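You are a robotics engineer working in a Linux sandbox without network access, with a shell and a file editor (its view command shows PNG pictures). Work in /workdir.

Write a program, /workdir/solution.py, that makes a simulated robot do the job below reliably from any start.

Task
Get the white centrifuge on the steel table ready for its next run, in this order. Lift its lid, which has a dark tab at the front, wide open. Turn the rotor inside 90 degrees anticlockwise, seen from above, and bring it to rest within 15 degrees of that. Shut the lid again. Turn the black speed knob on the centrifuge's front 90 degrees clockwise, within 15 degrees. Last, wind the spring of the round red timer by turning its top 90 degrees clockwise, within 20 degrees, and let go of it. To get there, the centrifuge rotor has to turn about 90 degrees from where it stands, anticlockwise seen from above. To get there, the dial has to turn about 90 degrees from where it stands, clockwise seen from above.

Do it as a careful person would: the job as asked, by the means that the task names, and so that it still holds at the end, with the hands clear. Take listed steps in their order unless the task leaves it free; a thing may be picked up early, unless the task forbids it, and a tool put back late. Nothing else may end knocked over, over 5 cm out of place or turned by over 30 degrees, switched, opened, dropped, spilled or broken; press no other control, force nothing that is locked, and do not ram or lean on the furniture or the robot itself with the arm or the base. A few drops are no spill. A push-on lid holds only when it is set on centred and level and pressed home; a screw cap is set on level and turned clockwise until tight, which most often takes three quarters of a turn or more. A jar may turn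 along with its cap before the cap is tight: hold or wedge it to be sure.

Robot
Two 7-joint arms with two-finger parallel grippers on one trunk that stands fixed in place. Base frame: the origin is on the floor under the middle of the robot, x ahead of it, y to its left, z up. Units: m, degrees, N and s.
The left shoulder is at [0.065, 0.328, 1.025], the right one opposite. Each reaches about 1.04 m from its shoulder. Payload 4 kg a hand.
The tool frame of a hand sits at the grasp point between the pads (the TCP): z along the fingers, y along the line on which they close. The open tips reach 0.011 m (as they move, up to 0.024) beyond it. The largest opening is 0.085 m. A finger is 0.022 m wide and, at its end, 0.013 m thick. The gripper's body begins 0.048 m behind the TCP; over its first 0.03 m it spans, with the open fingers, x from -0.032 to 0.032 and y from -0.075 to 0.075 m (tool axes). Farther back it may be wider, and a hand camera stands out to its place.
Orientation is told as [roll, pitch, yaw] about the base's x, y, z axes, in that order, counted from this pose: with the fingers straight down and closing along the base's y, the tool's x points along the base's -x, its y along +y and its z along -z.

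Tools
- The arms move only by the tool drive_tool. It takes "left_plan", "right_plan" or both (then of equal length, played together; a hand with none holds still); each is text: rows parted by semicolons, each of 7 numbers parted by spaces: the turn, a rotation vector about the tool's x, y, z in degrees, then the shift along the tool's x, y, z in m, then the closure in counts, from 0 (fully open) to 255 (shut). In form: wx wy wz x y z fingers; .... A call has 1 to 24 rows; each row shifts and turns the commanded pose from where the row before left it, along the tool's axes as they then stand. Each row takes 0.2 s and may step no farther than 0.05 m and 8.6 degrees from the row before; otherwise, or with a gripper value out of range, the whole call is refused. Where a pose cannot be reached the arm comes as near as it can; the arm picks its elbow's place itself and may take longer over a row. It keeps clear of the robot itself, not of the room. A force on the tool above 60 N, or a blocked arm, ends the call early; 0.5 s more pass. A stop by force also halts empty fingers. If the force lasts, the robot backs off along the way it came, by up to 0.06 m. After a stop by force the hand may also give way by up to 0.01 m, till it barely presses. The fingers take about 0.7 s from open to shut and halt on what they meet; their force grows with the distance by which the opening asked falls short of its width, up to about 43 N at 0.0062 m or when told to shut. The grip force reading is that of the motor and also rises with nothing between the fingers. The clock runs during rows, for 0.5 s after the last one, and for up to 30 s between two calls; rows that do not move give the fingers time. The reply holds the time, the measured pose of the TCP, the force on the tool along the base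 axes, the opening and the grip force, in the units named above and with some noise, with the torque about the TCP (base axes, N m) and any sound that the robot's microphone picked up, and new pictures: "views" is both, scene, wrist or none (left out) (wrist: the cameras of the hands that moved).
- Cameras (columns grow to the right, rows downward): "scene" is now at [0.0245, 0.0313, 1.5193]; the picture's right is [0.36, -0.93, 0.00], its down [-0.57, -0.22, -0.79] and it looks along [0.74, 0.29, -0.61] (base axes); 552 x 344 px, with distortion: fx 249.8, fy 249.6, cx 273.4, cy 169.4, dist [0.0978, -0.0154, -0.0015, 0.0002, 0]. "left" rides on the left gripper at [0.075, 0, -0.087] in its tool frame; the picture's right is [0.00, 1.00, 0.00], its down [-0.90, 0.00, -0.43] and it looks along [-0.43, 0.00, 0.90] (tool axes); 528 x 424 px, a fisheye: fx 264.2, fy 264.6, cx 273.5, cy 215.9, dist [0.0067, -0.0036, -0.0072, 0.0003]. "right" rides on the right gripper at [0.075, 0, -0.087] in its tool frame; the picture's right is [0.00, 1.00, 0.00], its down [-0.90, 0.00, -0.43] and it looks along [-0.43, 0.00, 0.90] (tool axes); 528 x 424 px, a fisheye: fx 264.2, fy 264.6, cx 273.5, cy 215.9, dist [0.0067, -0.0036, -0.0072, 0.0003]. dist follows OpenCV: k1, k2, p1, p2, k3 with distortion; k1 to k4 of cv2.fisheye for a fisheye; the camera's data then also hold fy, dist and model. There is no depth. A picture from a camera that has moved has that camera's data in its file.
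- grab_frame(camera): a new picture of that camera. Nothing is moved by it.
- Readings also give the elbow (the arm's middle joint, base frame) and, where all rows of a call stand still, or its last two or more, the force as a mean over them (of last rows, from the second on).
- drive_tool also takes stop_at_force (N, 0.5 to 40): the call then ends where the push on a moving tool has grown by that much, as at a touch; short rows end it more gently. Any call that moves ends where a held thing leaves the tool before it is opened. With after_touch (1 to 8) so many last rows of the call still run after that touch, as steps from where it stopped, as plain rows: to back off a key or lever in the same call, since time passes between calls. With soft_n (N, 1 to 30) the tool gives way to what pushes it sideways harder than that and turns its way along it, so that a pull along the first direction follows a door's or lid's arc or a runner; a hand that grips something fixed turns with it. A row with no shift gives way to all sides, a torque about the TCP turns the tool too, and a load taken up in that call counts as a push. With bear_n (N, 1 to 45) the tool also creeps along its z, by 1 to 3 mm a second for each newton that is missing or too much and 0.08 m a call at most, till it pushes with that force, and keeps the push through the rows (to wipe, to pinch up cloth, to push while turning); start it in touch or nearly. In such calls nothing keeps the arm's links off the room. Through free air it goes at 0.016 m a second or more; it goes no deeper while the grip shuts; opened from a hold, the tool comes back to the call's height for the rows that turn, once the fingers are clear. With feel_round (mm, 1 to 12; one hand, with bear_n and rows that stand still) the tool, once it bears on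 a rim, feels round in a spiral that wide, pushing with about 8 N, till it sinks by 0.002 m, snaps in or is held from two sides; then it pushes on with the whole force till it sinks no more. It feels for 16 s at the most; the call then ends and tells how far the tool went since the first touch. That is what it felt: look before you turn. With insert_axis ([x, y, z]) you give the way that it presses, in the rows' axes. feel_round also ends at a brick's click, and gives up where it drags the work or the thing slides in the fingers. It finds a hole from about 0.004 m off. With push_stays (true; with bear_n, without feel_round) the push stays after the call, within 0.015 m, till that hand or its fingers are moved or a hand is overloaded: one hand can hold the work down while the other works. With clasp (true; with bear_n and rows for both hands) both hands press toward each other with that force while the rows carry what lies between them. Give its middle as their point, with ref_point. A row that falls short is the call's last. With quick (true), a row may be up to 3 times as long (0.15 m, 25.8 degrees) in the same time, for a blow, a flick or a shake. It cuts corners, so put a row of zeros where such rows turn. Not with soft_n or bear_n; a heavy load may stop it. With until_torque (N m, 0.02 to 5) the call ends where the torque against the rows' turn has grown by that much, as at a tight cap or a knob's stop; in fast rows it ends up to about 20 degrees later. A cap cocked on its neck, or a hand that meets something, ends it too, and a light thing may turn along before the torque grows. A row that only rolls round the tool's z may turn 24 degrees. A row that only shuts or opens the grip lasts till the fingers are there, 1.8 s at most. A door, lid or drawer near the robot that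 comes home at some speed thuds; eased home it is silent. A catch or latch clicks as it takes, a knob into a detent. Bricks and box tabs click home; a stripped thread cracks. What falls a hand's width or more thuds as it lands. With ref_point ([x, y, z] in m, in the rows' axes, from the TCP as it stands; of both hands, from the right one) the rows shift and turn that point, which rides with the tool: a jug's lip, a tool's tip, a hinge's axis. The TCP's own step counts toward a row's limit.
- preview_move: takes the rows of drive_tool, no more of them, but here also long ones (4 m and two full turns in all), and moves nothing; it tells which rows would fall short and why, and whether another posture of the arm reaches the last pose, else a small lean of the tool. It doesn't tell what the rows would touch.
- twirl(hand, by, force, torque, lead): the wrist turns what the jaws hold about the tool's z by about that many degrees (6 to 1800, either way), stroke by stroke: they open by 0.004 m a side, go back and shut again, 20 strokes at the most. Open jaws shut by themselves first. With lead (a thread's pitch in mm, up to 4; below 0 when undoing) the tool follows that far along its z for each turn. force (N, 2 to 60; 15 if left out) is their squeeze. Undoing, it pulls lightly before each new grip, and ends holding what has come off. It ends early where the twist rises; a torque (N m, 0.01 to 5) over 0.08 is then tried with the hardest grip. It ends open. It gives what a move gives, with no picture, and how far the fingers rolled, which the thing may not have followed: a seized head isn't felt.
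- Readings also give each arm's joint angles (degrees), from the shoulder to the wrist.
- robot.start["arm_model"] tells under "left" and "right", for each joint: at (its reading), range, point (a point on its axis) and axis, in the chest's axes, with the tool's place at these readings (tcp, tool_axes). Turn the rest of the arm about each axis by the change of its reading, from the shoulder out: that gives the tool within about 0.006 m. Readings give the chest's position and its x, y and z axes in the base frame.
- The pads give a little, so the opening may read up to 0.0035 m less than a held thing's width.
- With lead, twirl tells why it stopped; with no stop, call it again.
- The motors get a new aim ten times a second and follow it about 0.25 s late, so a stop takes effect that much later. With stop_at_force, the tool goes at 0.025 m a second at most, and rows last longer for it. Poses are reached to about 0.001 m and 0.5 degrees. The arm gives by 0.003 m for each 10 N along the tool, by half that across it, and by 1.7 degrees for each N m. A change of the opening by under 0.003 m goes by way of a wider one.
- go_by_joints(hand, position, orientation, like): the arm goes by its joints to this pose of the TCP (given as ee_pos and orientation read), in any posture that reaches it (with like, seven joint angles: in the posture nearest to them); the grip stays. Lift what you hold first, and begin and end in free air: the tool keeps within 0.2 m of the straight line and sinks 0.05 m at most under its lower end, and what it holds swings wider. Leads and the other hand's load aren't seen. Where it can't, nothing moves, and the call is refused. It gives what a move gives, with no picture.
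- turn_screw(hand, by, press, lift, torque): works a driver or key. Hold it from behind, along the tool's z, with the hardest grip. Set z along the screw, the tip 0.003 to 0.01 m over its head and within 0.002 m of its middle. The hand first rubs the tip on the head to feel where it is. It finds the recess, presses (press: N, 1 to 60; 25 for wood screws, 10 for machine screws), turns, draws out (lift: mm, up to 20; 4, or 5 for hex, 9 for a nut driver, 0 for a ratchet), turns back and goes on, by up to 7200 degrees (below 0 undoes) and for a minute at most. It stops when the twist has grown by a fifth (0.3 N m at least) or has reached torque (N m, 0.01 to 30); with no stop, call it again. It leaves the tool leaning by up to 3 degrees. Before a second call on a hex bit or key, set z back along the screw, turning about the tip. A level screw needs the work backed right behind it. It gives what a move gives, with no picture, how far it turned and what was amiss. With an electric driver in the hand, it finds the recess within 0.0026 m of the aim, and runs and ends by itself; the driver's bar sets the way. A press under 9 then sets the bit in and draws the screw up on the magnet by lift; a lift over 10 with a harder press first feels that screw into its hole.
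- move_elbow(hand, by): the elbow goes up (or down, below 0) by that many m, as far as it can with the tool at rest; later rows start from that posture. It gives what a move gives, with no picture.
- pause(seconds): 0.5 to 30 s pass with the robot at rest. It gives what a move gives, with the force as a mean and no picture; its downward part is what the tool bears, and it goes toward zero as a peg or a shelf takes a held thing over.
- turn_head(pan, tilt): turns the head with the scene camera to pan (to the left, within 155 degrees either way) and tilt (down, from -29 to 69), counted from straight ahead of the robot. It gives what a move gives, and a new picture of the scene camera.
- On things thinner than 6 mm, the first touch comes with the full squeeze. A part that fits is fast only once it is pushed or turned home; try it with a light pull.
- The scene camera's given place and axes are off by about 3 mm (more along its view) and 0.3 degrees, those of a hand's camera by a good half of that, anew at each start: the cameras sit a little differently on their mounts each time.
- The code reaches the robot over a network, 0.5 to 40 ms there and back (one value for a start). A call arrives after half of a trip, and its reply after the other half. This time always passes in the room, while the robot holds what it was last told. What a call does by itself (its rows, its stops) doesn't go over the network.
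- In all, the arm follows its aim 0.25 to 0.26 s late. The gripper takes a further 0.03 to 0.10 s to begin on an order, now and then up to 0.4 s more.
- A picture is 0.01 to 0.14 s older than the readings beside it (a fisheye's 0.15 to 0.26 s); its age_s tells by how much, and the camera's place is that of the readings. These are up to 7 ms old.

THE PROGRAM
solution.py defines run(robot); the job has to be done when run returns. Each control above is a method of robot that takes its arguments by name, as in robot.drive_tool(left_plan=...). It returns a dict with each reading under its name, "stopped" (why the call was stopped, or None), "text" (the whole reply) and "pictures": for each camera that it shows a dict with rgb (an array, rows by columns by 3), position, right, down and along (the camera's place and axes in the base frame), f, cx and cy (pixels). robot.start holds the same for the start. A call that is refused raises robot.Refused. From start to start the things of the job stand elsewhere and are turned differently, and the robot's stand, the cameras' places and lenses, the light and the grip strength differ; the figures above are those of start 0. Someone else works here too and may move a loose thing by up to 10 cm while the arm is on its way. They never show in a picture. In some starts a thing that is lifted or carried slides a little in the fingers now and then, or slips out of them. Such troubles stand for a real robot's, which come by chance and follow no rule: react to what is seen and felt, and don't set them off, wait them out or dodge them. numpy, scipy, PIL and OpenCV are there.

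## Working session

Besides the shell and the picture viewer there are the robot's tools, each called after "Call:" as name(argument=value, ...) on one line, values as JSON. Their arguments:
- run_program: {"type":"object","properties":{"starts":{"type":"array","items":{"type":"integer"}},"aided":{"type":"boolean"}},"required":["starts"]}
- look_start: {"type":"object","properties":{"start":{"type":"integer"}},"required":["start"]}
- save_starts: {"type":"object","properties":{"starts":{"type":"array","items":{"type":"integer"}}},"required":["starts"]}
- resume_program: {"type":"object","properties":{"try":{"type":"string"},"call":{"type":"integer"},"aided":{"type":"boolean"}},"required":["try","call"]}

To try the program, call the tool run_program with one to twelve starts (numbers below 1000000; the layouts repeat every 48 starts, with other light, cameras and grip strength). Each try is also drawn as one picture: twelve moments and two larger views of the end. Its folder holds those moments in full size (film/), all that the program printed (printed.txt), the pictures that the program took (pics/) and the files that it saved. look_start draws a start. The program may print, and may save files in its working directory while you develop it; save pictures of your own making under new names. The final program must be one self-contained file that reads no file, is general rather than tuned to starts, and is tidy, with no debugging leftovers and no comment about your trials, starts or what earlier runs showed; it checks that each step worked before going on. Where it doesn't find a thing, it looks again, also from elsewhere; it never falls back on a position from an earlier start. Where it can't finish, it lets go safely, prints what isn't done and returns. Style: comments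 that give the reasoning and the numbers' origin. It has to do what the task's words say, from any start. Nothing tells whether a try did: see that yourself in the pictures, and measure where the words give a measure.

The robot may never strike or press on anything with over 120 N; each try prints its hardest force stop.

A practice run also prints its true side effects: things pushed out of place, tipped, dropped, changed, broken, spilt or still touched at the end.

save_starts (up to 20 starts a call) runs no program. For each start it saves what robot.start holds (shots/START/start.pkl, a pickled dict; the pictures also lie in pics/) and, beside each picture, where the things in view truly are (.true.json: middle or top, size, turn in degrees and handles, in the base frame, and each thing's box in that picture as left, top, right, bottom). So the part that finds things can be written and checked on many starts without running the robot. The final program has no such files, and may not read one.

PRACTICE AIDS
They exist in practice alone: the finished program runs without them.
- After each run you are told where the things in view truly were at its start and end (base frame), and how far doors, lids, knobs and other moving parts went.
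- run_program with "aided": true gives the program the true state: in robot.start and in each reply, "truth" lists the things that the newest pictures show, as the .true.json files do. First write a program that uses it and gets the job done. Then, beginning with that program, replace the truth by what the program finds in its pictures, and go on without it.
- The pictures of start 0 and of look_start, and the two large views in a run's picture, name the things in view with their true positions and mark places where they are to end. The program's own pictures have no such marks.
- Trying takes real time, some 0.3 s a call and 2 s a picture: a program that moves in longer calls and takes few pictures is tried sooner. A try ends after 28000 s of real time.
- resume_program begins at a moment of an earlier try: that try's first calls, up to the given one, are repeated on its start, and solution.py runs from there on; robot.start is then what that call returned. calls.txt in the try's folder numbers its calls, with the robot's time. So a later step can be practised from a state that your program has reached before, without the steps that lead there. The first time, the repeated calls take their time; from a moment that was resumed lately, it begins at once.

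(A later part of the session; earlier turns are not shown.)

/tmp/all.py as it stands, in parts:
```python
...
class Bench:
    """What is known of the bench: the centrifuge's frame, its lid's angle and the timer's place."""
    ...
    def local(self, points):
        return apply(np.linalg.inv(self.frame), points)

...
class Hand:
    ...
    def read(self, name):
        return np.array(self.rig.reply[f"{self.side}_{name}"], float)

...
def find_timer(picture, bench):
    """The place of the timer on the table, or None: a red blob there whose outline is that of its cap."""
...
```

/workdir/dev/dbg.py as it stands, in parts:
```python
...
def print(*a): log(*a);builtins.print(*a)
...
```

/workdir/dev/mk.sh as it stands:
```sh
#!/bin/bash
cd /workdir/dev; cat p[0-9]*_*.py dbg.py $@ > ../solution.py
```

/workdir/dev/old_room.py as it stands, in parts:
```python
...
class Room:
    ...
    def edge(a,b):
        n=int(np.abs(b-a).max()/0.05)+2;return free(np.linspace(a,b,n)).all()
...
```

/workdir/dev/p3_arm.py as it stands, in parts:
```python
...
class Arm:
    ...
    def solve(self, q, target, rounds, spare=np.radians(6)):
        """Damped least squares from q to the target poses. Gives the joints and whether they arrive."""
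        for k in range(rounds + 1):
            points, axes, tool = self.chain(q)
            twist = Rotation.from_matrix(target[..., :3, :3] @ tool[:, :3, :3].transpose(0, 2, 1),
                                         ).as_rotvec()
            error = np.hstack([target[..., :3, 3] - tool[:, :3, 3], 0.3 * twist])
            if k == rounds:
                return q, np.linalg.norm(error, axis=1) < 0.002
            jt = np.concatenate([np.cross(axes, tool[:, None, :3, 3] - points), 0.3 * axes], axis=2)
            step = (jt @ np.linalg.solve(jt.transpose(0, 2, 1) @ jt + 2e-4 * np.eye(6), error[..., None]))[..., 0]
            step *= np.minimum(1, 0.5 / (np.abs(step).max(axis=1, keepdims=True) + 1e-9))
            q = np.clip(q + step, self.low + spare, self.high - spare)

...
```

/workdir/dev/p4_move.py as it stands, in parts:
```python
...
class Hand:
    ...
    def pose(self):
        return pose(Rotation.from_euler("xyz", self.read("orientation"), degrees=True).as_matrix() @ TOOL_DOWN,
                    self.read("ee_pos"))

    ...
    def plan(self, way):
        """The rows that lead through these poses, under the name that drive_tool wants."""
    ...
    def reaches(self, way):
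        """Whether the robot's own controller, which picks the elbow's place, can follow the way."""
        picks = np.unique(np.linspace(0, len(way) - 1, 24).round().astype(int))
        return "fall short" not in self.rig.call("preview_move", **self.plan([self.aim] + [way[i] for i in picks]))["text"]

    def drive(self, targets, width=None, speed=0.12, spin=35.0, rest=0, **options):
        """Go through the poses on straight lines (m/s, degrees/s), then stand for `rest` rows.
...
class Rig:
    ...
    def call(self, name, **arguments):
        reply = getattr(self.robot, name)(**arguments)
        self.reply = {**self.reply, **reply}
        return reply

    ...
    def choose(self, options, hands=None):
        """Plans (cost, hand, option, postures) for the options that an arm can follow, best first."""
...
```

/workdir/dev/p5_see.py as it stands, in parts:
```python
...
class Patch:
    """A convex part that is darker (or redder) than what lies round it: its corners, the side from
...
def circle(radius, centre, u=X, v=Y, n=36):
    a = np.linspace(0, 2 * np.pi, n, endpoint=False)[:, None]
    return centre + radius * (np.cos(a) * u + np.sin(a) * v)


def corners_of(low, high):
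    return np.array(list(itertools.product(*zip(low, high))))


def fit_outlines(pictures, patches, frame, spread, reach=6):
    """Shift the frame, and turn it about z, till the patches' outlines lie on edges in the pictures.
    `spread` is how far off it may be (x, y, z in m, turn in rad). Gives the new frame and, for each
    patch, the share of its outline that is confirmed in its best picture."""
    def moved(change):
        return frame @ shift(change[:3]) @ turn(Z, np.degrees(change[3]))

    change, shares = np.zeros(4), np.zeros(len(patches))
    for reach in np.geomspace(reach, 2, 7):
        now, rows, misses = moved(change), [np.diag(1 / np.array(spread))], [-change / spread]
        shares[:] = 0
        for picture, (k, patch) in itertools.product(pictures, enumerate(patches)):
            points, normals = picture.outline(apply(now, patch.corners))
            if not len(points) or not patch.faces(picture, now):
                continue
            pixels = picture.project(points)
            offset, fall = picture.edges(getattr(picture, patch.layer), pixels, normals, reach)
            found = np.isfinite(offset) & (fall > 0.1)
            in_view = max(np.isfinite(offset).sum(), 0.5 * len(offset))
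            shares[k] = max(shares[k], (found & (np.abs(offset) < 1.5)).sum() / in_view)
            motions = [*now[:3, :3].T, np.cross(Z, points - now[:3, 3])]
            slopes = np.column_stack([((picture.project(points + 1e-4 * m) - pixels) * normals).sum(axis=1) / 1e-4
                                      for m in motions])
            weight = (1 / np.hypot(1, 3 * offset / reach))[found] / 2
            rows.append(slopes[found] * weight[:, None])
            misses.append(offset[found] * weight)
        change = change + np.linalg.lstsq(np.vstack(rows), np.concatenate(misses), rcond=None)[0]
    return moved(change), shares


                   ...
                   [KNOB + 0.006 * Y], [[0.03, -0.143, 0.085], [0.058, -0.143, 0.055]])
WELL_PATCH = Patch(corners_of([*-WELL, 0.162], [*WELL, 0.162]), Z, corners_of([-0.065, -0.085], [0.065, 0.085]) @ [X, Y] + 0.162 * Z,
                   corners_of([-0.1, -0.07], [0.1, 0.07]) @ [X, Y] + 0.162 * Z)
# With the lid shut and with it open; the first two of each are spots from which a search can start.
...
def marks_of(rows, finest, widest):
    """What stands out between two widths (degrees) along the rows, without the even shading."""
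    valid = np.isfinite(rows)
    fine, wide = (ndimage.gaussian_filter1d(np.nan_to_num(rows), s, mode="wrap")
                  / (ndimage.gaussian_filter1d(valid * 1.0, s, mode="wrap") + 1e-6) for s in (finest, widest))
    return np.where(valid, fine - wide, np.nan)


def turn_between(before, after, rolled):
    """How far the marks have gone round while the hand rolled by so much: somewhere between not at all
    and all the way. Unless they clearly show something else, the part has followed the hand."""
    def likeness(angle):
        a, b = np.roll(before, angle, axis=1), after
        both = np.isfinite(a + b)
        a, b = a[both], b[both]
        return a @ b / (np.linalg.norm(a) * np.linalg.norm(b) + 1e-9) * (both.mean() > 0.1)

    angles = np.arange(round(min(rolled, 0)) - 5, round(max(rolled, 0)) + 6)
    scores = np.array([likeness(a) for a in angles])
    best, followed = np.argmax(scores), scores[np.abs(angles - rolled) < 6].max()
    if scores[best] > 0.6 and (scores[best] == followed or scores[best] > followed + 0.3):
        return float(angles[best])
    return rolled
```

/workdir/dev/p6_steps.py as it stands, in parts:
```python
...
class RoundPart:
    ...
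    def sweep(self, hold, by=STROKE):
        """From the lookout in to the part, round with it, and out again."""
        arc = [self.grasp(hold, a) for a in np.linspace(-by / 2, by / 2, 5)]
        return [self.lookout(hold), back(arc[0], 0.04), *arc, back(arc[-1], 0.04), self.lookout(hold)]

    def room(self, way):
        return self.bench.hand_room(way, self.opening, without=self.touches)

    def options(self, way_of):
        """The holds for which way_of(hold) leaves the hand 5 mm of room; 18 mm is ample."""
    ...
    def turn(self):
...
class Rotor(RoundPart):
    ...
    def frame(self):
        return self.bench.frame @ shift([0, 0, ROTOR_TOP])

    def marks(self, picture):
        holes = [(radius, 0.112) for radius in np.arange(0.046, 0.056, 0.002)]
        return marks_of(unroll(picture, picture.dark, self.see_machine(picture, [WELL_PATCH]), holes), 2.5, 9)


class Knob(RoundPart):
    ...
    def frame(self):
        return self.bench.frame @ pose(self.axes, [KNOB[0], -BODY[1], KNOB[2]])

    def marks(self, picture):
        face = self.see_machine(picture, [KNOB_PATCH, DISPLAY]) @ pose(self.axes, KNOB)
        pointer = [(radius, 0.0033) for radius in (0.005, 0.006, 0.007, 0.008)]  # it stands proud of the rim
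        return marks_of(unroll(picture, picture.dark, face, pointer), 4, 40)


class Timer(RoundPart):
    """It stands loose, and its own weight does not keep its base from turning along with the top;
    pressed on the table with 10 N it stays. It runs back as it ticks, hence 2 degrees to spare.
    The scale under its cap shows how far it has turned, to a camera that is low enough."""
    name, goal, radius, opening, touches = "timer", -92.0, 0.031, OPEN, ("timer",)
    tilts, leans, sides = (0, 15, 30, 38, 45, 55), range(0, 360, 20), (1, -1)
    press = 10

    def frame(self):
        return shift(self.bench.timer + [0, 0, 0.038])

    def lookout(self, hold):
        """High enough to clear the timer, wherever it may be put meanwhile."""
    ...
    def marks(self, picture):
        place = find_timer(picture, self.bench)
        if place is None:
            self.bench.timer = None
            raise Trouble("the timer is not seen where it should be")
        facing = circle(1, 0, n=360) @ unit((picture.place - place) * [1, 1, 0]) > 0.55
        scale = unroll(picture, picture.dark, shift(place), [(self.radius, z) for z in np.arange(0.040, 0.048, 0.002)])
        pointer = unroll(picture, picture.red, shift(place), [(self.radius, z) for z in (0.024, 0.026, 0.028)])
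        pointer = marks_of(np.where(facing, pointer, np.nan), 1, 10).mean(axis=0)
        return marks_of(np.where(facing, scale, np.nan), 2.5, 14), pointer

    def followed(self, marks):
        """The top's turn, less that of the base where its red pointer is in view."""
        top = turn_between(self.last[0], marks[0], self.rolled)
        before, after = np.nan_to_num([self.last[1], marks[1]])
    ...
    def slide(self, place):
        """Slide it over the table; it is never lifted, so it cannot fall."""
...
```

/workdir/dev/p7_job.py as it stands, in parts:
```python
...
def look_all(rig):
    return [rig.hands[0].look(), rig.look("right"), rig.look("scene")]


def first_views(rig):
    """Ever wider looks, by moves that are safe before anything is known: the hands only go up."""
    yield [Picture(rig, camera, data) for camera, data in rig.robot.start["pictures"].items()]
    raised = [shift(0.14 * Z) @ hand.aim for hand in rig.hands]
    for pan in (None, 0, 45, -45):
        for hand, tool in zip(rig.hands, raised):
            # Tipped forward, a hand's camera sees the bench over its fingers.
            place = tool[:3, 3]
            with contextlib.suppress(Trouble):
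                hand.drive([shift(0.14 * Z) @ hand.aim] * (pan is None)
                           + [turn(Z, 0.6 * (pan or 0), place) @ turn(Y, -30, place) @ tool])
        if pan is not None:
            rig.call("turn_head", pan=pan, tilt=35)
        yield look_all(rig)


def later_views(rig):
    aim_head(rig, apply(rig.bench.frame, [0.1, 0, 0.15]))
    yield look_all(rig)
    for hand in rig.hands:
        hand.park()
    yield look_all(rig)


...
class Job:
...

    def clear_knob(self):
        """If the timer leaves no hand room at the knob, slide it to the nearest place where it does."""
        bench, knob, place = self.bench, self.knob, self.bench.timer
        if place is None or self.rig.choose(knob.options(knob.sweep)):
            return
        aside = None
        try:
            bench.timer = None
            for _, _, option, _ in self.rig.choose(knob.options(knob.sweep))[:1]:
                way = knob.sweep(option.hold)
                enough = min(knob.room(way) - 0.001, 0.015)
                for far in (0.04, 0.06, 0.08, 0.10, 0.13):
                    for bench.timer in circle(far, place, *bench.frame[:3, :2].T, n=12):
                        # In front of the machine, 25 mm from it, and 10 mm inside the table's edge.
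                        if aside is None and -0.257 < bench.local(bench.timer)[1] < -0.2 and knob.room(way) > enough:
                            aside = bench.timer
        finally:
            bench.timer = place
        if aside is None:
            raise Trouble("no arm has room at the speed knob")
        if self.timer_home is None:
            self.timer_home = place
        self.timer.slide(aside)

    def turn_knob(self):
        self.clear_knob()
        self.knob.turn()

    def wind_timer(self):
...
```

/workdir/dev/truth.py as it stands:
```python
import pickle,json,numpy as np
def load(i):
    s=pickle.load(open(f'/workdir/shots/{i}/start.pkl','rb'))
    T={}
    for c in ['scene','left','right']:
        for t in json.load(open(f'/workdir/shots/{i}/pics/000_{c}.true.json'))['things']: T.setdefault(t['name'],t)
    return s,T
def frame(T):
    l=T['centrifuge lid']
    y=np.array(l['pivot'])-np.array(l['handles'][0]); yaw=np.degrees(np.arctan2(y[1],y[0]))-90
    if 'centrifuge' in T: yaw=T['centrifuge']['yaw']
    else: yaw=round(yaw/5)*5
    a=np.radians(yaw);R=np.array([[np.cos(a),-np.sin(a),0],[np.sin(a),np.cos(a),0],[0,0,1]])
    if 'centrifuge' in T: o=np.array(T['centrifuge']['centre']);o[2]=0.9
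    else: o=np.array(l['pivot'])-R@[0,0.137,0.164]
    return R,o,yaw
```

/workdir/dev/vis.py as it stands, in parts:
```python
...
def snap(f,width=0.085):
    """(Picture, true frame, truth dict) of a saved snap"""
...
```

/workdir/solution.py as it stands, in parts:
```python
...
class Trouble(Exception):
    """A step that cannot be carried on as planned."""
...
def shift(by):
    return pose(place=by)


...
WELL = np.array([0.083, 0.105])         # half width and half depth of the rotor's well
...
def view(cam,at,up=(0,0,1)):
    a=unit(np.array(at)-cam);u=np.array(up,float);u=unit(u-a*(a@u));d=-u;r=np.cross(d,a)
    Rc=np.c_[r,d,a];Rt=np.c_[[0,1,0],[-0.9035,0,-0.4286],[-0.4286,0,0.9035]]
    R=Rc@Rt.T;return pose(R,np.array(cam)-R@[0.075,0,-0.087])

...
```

```bash
cd /workdir/dev; cat ../runs/028_start78/printed.txt; sed -n 135,190p ../runs/028_start78/log.txt | cut -c1-190; cat > /tmp/t78.py <<'E'
exec(open('/workdir/dev/vis.py').read())
for f in sorted(glob.glob('/workdir/runs/028_start78/s*.pkl')):
    P,F,T=snap(f)
    b=Bench(F);p=find_timer(P,b)
    print(f[-8:],None if p is None else (b.local(p)*1e3).round(1))
E
python3 /tmp/t78.py; python3 -c "
import truth as TR
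s,T=TR.load(30)
for k,v in (T.items() if isinstance(T,dict) else enumerate(T)): print(k,v)
" | cut -c1-400
```

```text
Done: rotor 90 degrees anticlockwise, speed knob 89 and timer 93 degrees clockwise, lid shut.
#120 go r t188 [-140.6 -219.1  232.2] F [-0.1  0.  -0.4] M [ 0.02 -0.01 -0.01] w39.9 g0 [59, 40, -22, 71, -94, -20, -104] dq0 
#121 go r t190 [ -6.7  -7.  304.5] F [ 0.2  0.7 -0.6] M [-0.02  0.02 -0.02] w39.9 g0 [49, 34, 0, 72, -82, 2, -116] dq6 
#122 go r t192 [242.3 129.5 329.2] F [0.1 0.1 0.5] M [-0.01 -0.02  0.  ] w39.9 g0 [41, 27, 26, 73, -60, 26, -138] dq1 
#123 go r t194 [221.7  16.4 122.6] F [-0.3 -0.1  0.1] M [-0.03 -0.02  0.  ] w39.9 g0 [52, 41, 45, 69, -53, 63, -122] dq2 
#124 preview every row is in reach
#125 dr r t195 [221.9  16.7 122.7] F [ 0.6 -0.7  0.2] M [ 0.02 -0.03  0.  ] w39.9 g0 [52, 41, 45, 69, -53, 63, -122]  
PLAN the timer right (30, 240, 1) 46 options 1.0s cost 0.6
#126 dr r t196 [221.9  16.7 122.7] F [ 0.5 -0.8 -0.9] M [-0.   -0.03  0.01] w85.2 g0 [52, 41, 45, 69, -53, 63, -122]  
#127 pause {'seconds': 0.5} 
#128 snap right 
#129 dr r t199 [211.6  34.3  97. ] F [-0.3 -0.1 -1.1] M [0.   0.01 0.01] w85.2 g0 [43, 47, 38, 58, -56, 71, -109]  
#130 dr r t201 [193.6  38.3  62.2] F [ 0.2 -0.3  0.2] M [ 0.01 -0.01 -0.02] w85.2 g0 [43, 50, 37, 59, -57, 67, -108]  
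#131 dr r t202 [193.   39.1  63.5] F [-0.2 -0.5  2. ] M [-0.03 -0.01  0.03] w61.5 g18 [43, 50, 37, 58, -57, 68, -108]  
#132 dr r t206 [192.   37.3  63.6] F [-0.  -0.8 10.8] M [-0.   -0.01  0.02] w61.5 g19 [58, 47, 48, 71, -55, 52, -138]  
#133 dr r t208 [192.2  37.1  63.5] F [ 0.2 -0.5 -0.7] M [0.01 0.02 0.  ] w85.2 g0 [58, 47, 48, 71, -54, 51, -138]  
#134 dr r t209 [204.7  23.1  88.9] F [-0.3  0.7  0.9] M [ 0.02 -0.04 -0.02] w85.2 g0 [59, 43, 49, 73, -52, 53, -138]  
#135 dr r t210 [225.3  20.7 124.3] F [0.5 0.2 0.3] M [-0.02  0.    0.01] w85.2 g0 [51, 40, 43, 68, -52, 63, -123]  
#136 pause {'seconds': 0.5} 
#137 snap right 
TURN rolled -30.4 -> -30.0; best -30 0.90, far 0.09
TURN timer -30.0 pointer 0.003 0.003
#138 dr r t212 [213.7  36.8  99.2] F [-0.6  0.8  0.6] M [-0.02  0.04  0.02] w85.2 g0 [42, 47, 36, 58, -54, 71, -109]  
#139 dr r t214 [194.6  42.2  63.4] F [ 0.4 -0.7 -0.4] M [0.01 0.04 0.  ] w85.2 g0 [42, 50, 35, 58, -55, 67, -109]  
#140 dr r t216 [195.1  42.3  63.7] F [-0.2 -0.2  0.5] M [-0.04 -0.01  0.  ] w61.6 g19 [42, 50, 35, 57, -55, 67, -109]  
#141 dr r t220 [193.3  41.2  63.5] F [ 0.8 -2.  10. ] M [0.03 0.06 0.05] w61.6 g20 [57, 47, 46, 70, -53, 51, -139]  
#142 dr r t221 [193.5  41.2  63.5] F [ 0.1 -0.2 -0.2] M [-0.02 -0.02 -0.02] w85.3 g0 [57, 47, 46, 70, -53, 51, -139]  
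#143 dr r t222 [208.2  25.8  88.3] F [ 0.7 -1.  -0.6] M [0.02 0.05 0.  ] w85.3 g0 [58, 43, 48, 72, -51, 53, -139]  
#144 dr r t223 [222.4  24.1 122.8] F [-0.1  0.2 -0.1] M [-0.01  0.03 -0.04] w85.3 g0 [50, 41, 42, 66, -50, 63, -124]  
#145 pause {'seconds': 0.5} 
#146 snap right 
TURN rolled -31.0 -> -31.0; best -34 0.55, far 0.33
TURN timer -31.0 pointer 0.003 0.003
#147 dr r t225 [213.1  42.4  98. ] F [ 0.4 -0.1  0.1] M [-0.02 -0.07 -0.01] w85.3 g0 [40, 47, 35, 56, -53, 71, -110]  
#148 dr r t228 [193.1  47.2  62.7] F [-0.3  0.   0.7] M [-0.02  0.   -0.02] w85.3 g0 [41, 51, 33, 56, -54, 68, -110]  
#149 dr r t229 [193.9  47.7  63.3] F [-0.1 -0.1 -0.3] M [ 0.    0.   -0.01] w62.0 g18 [41, 51, 33, 56, -54, 68, -110]  
#150 dr r t233 [192.8  46.3  63.1] F [ 0.9 -0.9  9.9] M [ 0.1  -0.01  0.05] w62.0 g19 [56, 47, 45, 69, -52, 52, -140]  
#151 dr r t234 [192.9  46.1  63.1] F [-0.1  0.4  0.5] M [-0.01  0.    0.01] w85.3 g0 [56, 47, 45, 69, -52, 51, -140]  
#152 dr r t235 [207.6  31.9  88.4] F [-0.  -0.8  0.1] M [ 0.01 -0.02  0.  ] w85.3 g0 [57, 44, 46, 71, -49, 53, -140]  
#153 dr r t236 [222.4  27.  123.2] F [-0.7 -0.2 -0.1] M [-0.02  0.05 -0.02] w85.3 g0 [48, 41, 40, 66, -50, 62, -124]  
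#154 pause {'seconds': 0.5} 
#155 snap right 
TURN rolled -30.8 -> -32.0; best -32 0.92, far 0.07
TURN timer -32.0 pointer 0.003 0.003
Done: rotor 90 degrees anticlockwise, speed knob 89 and timer 93 degrees clockwise, lid shut.
#156 go r t240 [279.  -24.6 431.1] F [-1.2  0.  -0.5] M [0.   0.   0.01] w85.3 g0 [38, 17, 29, 56, -45, 72, -106] dq1 
#157 go r t242 [452.  -47.6 436.1] F [-0.1  0.  -0.2] M [-0.01  0.02  0.03] w85.3 g0 [2, 8, 4, 64, -40, 79, -116] dq0 
#158 go r t244 [ 543.1 -121.5  415.3] F [-0.4  0.7 -0.4] M [ 0.02  0.01 -0.02] w85.3 g0 [-34, -2, -22, 73, -34, 84, -127] dq1 
#159 go r t246 [ 586.9 -179.7  340.5] F [-0.1 -0.6  0.8] M [ 0.    0.01 -0.02] w85.3 g0 [-70, -12, -48, 82, -27, 89, -138] dq2 
#160 go r t249 [ 635.7 -229.   229.6] F [ 0.8  0.2 -0.1] M [-0.04  0.02 -0.04] w85.3 g0 [-110, -23, -75, 90, -22, 96, -146] dq1 
s008.pkl None
s023.pkl None
s031.pkl None
s040.pkl None
s049.pkl None
s058.pkl None
s080.pkl None
s090.pkl None
s099.pkl None
s108.pkl None
s117.pkl None
s128.pkl [188.4  41.   -0.9]
s137.pkl [188.9  43.   -1. ]
s146.pkl [189.7  47.6  -0.9]
s155.pkl [190.   51.9  -1. ]
centrifuge lid {'name': 'centrifuge lid', 'centre': [0.599, 0.3, 1.076], 'handles': [[0.449, 0.3, 1.071]], 'moves': 'turns', 'axis': [0.0, 1.0, 0.0], 'pivot': [0.739, 0.3, 1.064], 'now': -0.0, 'shut_open': [0.0, 100.0], 'box': [158, 119, 275, 192]}
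centrifuge speed knob {'name': 'centrifuge speed knob', 'centre': [0.451, 0.27, 0.932], 'handles': [[0.449, 0.27, 0.932]], 'moves': 'turns', 'axis': [1.0, 0.0, 0.0], 'pivot': [0.459, 0.27, 0.932], 'now': 0.0, 'shut_open': [0.0, 270.0], 'box': [215, 220, 225, 230]}
dial {'name': 'dial', 'centre': [0.64, 0.112, 0.948], 'moves': 'turns', 'axis': [0.0, 0.0, -1.0], 'pivot': [0.64, 0.112, 0.939], 'now': 0.0, 'shut_open': [0.0, 355.0], 'box': [280, 176, 299, 194]}
bottle cap {'name': 'bottle cap', 'centre': [0.4, -0.47, 1.069], 'size': [0.04, 0.04, 0.02], 'yaw': -90.0, 'tilt': 0, 'foot_top_z': [1.059, 1.079]}
waste bottle {'name': 'waste bottle', 'centre': [0.4, -0.47, 0.988], 'size': [0.074, 0.074, 0.176], 'yaw': -90.0, 'tilt': 0, 'foot_top_z': [0.9, 1.076], 'box': [529, 282, 573, 350]}
lab balance tare button {'name': 'lab balance tare button', 'centre': [0.501, -0.31, 0.961], 'handles': [[0.501, -0.31, 0.962]], 'moves': 'slides', 'axis': [0.38, 0.0, -0.93], 'now': -0.0, 'shut_open': [0.0, 0.002], 'box': [452, 245, 464, 253]}
lab balance side door {'name': 'lab balance side door', 'centre': [0.62, -0.351, 1.092], 'handles': [[0.565, -0.368, 1.098]], 'moves': 'slides', 'axis': [1.0, 0.0, 0.0], 'now': 0.0, 'shut_open': [0.0, 0.108], 'box': [458, 118, 536, 233]}
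centrifuge power button {'name': 'centrifuge power button', 'centre': [0.457, 0.216, 0.926], 'handles': [[0.455, 0.216, 0.926]], 'moves': 'slides', 'axis': [1.0, 0.0, 0.0], 'now': -0.0, 'shut_open': [0.0, 0.002]}
centrifuge {'name': 'centrifuge', 'centre': [0.602, 0.3, 0.98], 'size': [0.24, 0.286, 0.16], 'yaw': -90.0, 'tilt': 0, 'foot_top_z': [0.9, 1.06], 'box': [163, 136, 274, 232]}
balance pan {'name': 'balance pan', 'centre': [0.621, -0.25, 0.993], 'size': [0.09, 0.09, 0.016], 'yaw': -90.0, 'tilt': 0, 'foot_top_z': [0.985, 1.001], 'box': [406, 185, 444, 209]}
stirrer plate heat dial {'name': 'stirrer plate heat dial', 'centre': [0.463, -0.605, 0.95], 'handles': [[0.465, -0.605, 0.949]], 'moves': 'turns', 'axis': [-0.99, 0.0, 0.15], 'pivot': [0.474, -0.605, 0.948], 'now': 270.0, 'shut_open': [270.0, 0.0]}
lab timer {'name': 'lab timer', 'centre': [0.64, 0.112, 0.917], 'size': [0.062, 0.062, 0.034], 'yaw': -169.0, 'tilt': 0, 'foot_top_z': [0.9, 0.934], 'box': [280, 189, 299, 202]}
stirrer plate stir dial {'name': 'stirrer plate stir dial', 'centre': [0.463, -0.695, 0.95], 'handles': [[0.465, -0.695, 0.949]], 'moves': 'turns', 'axis': [0.99, 0.0, -0.15], 'pivot': [0.474, -0.695, 0.948], 'now': 0.0, 'shut_open': [0.0, 180.0]}
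stirrer plate {'name': 'stirrer plate', 'centre': [0.605, -0.65, 0.95], 'size': [0.2, 0.271, 0.1], 'yaw': -90.0, 'tilt': 0, 'foot_top_z': [0.9, 1.0], 'box': [527, 190, 570, 276]}
```

```bash
cd /workdir/dev; cp -r /workdir/dev /workdir/dev_bak_$(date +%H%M) 2>/dev/null; python3 - <<'E'
import re
def sub(f,a,b):
    s=open(f).read();assert s.count(a)==1,(f,a,s.count(a));open(f,'w').write(s.replace(a,b))
sub('p5_see.py','''    """How far the marks have gone round while the hand rolled by so much: somewhere between not at all
    and all the way. Unless they clearly show something else, the part has followed the hand."""''',
'''    """How far the marks have gone round while the hand rolled by so much: somewhere between not at all
    and all the way. Unless they clearly show a slip, the part has followed the hand."""''')
sub('p5_see.py','''    if scores[best] > 0.6 and (scores[best] == followed or scores[best] > followed + 0.3):
        return float(angles[best])
    return rolled''','''    if scores[best] > 0.6 and scores[best] == followed:
        return (angles[best] + rolled) / 2  # two measures that agree, each good to a degree or two
    if scores[best] > max(0.6, followed + 0.2):
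        return float(angles[best])
    return rolled''')
sub('p6_steps.py','(radius, 0.0033)','(radius, 0.003)')
sub('p6_steps.py','''    pressed on the table with 10 N it stays. It runs back as it ticks, hence 2 degrees to spare.''',
'''    pressed on the table with 10 N it all but stays. It also runs back as it ticks, 6 degrees a
    minute, hence 4 degrees to spare.''')
sub('p6_steps.py','"timer", -92.0','"timer", -94.0')
sub('p6_steps.py','''        return marks_of(np.where(facing, scale, np.nan), 2.5, 14), pointer

    def followed(self, marks):
        """The top's turn, less that of the base where its red pointer is in view."""
''','''        return marks_of(np.where(facing, scale, np.nan), 2.5, 14), pointer, place

    def followed(self, marks):
        """The top's turn, less that of the base where its red pointer is in view."""
        if np.linalg.norm(marks[2] - self.last[2]) > 0.015:
            return self.rolled  # it has been moved, and so perhaps turned as a whole
''')
sub('p5_see.py','''WELL_PATCH = Patch(corners_of([*-WELL, 0.162], [*WELL, 0.162]), Z, corners_of([-0.065, -0.085], [0.065, 0.085]) @ [X, Y] + 0.162 * Z,
                   corners_of([-0.1, -0.07], [0.1, 0.07]) @ [X, Y] + 0.162 * Z)''',
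'''WELL_PATCH = Patch(level_corners(*WELL, 0.162), Z, level_corners(0.065, 0.085, 0.162), level_corners(0.1, 0.07, 0.162))''')
sub('p5_see.py','''def fit_outlines(''','''def level_corners(x, y, height):
    return corners_of([-x, -y, height], [x, y, height])[::2]


def fit_outlines(''')
sub('p4_move.py','''        return "fall short" not in self.rig.call("preview_move", **self.plan([self.aim] + [way[i] for i in picks]))["text"]''',
'''        reply = self.rig.call("preview_move", **self.plan([self.aim] + [way[i] for i in picks]))
        return "fall short" not in reply["text"]''')
sub('p3_arm.py','''            twist = Rotation.from_matrix(target[..., :3, :3] @ tool[:, :3, :3].transpose(0, 2, 1),
                                         ).as_rotvec()''','''            twist = Rotation.from_matrix(target[..., :3, :3] @ tool[:, :3, :3].transpose(0, 2, 1)).as_rotvec()''')
s=open('p7_job.py').read()
a=s.index('    def clear_knob');b=s.index('    def turn_knob')
s=s[:a]+'''    def place_aside(self):
        """The nearest place for the timer that leaves a hand room at the knob."""
        bench, knob, place = self.bench, self.knob, self.bench.timer
        rings = [circle(far, place, *bench.frame[:3, :2].T, n=12) for far in (0.04, 0.06, 0.08, 0.10, 0.13)]
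        try:
            bench.timer = None
            for _, _, option, _ in self.rig.choose(knob.options(knob.sweep))[:3]:
                way, bench.timer = knob.sweep(option.hold), None
                enough = min(knob.room(way) - 0.001, 0.015)
                for spot in np.vstack(rings):
                    bench.timer = spot
                    # In front of the machine, 25 mm from it, and 10 mm inside the table's edge.
                    if -0.257 < bench.local(spot)[1] < -0.2 and knob.room(way) > enough:
                        return spot
        finally:
            bench.timer = place
        raise Trouble("no arm has room at the speed knob")

'''+s[b:]
s=s.replace('''        self.clear_knob()
        self.knob.turn()
''','''        if self.bench.timer is not None and not self.rig.choose(self.knob.options(self.knob.sweep)):
            aside = self.place_aside()
            if self.timer_home is None:
                self.timer_home = self.bench.timer
            self.timer.slide(aside)
        self.knob.turn()
''')
a=s.index('    raised = [shift');b=s.index('def later_views')
s=s[:a]+'''    raised = [shift(0.14 * Z) @ hand.aim for hand in rig.hands]

    def tip_hands(pan):
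        """Tipped forward, a hand's camera sees the bench over its fingers."""
        for hand, tool in zip(rig.hands, raised):
            with contextlib.suppress(Trouble):
                hand.drive(pose(hand.aim[:3, :3], tool[:3, 3]))
                hand.drive(turn(Z, 0.6 * pan, tool[:3, 3]) @ turn(Y, -30, tool[:3, 3]) @ tool)

    tip_hands(0)
    yield look_all(rig)
    for pan in (0, 45, -45):
        tip_hands(pan)
        rig.call("turn_head", pan=pan, tilt=35)
        yield look_all(rig)


'''+s[b:]
open('p7_job.py','w').write(s)
E
./mk.sh; python3 -c "
import ast;ast.parse(open('/workdir/solution.py').read())"; python3 - <<'E'
exec(open('/workdir/dev/vis.py').read())
print(WELL_PATCH.corners,WELL_PATCH.on,WELL_PATCH.around)
E
```

```text
[[-0.083 -0.105  0.162]
 [-0.083  0.105  0.162]
 [ 0.083 -0.105  0.162]
 [ 0.083  0.105  0.162]] [[-0.065 -0.085  0.162]
 [-0.065  0.085  0.162]
 [ 0.065 -0.085  0.162]
 [ 0.065  0.085  0.162]] [[-0.1   -0.07   0.162]
 [-0.1    0.07   0.162]
 [ 0.1   -0.07   0.162]
 [ 0.1    0.07   0.162]]
```

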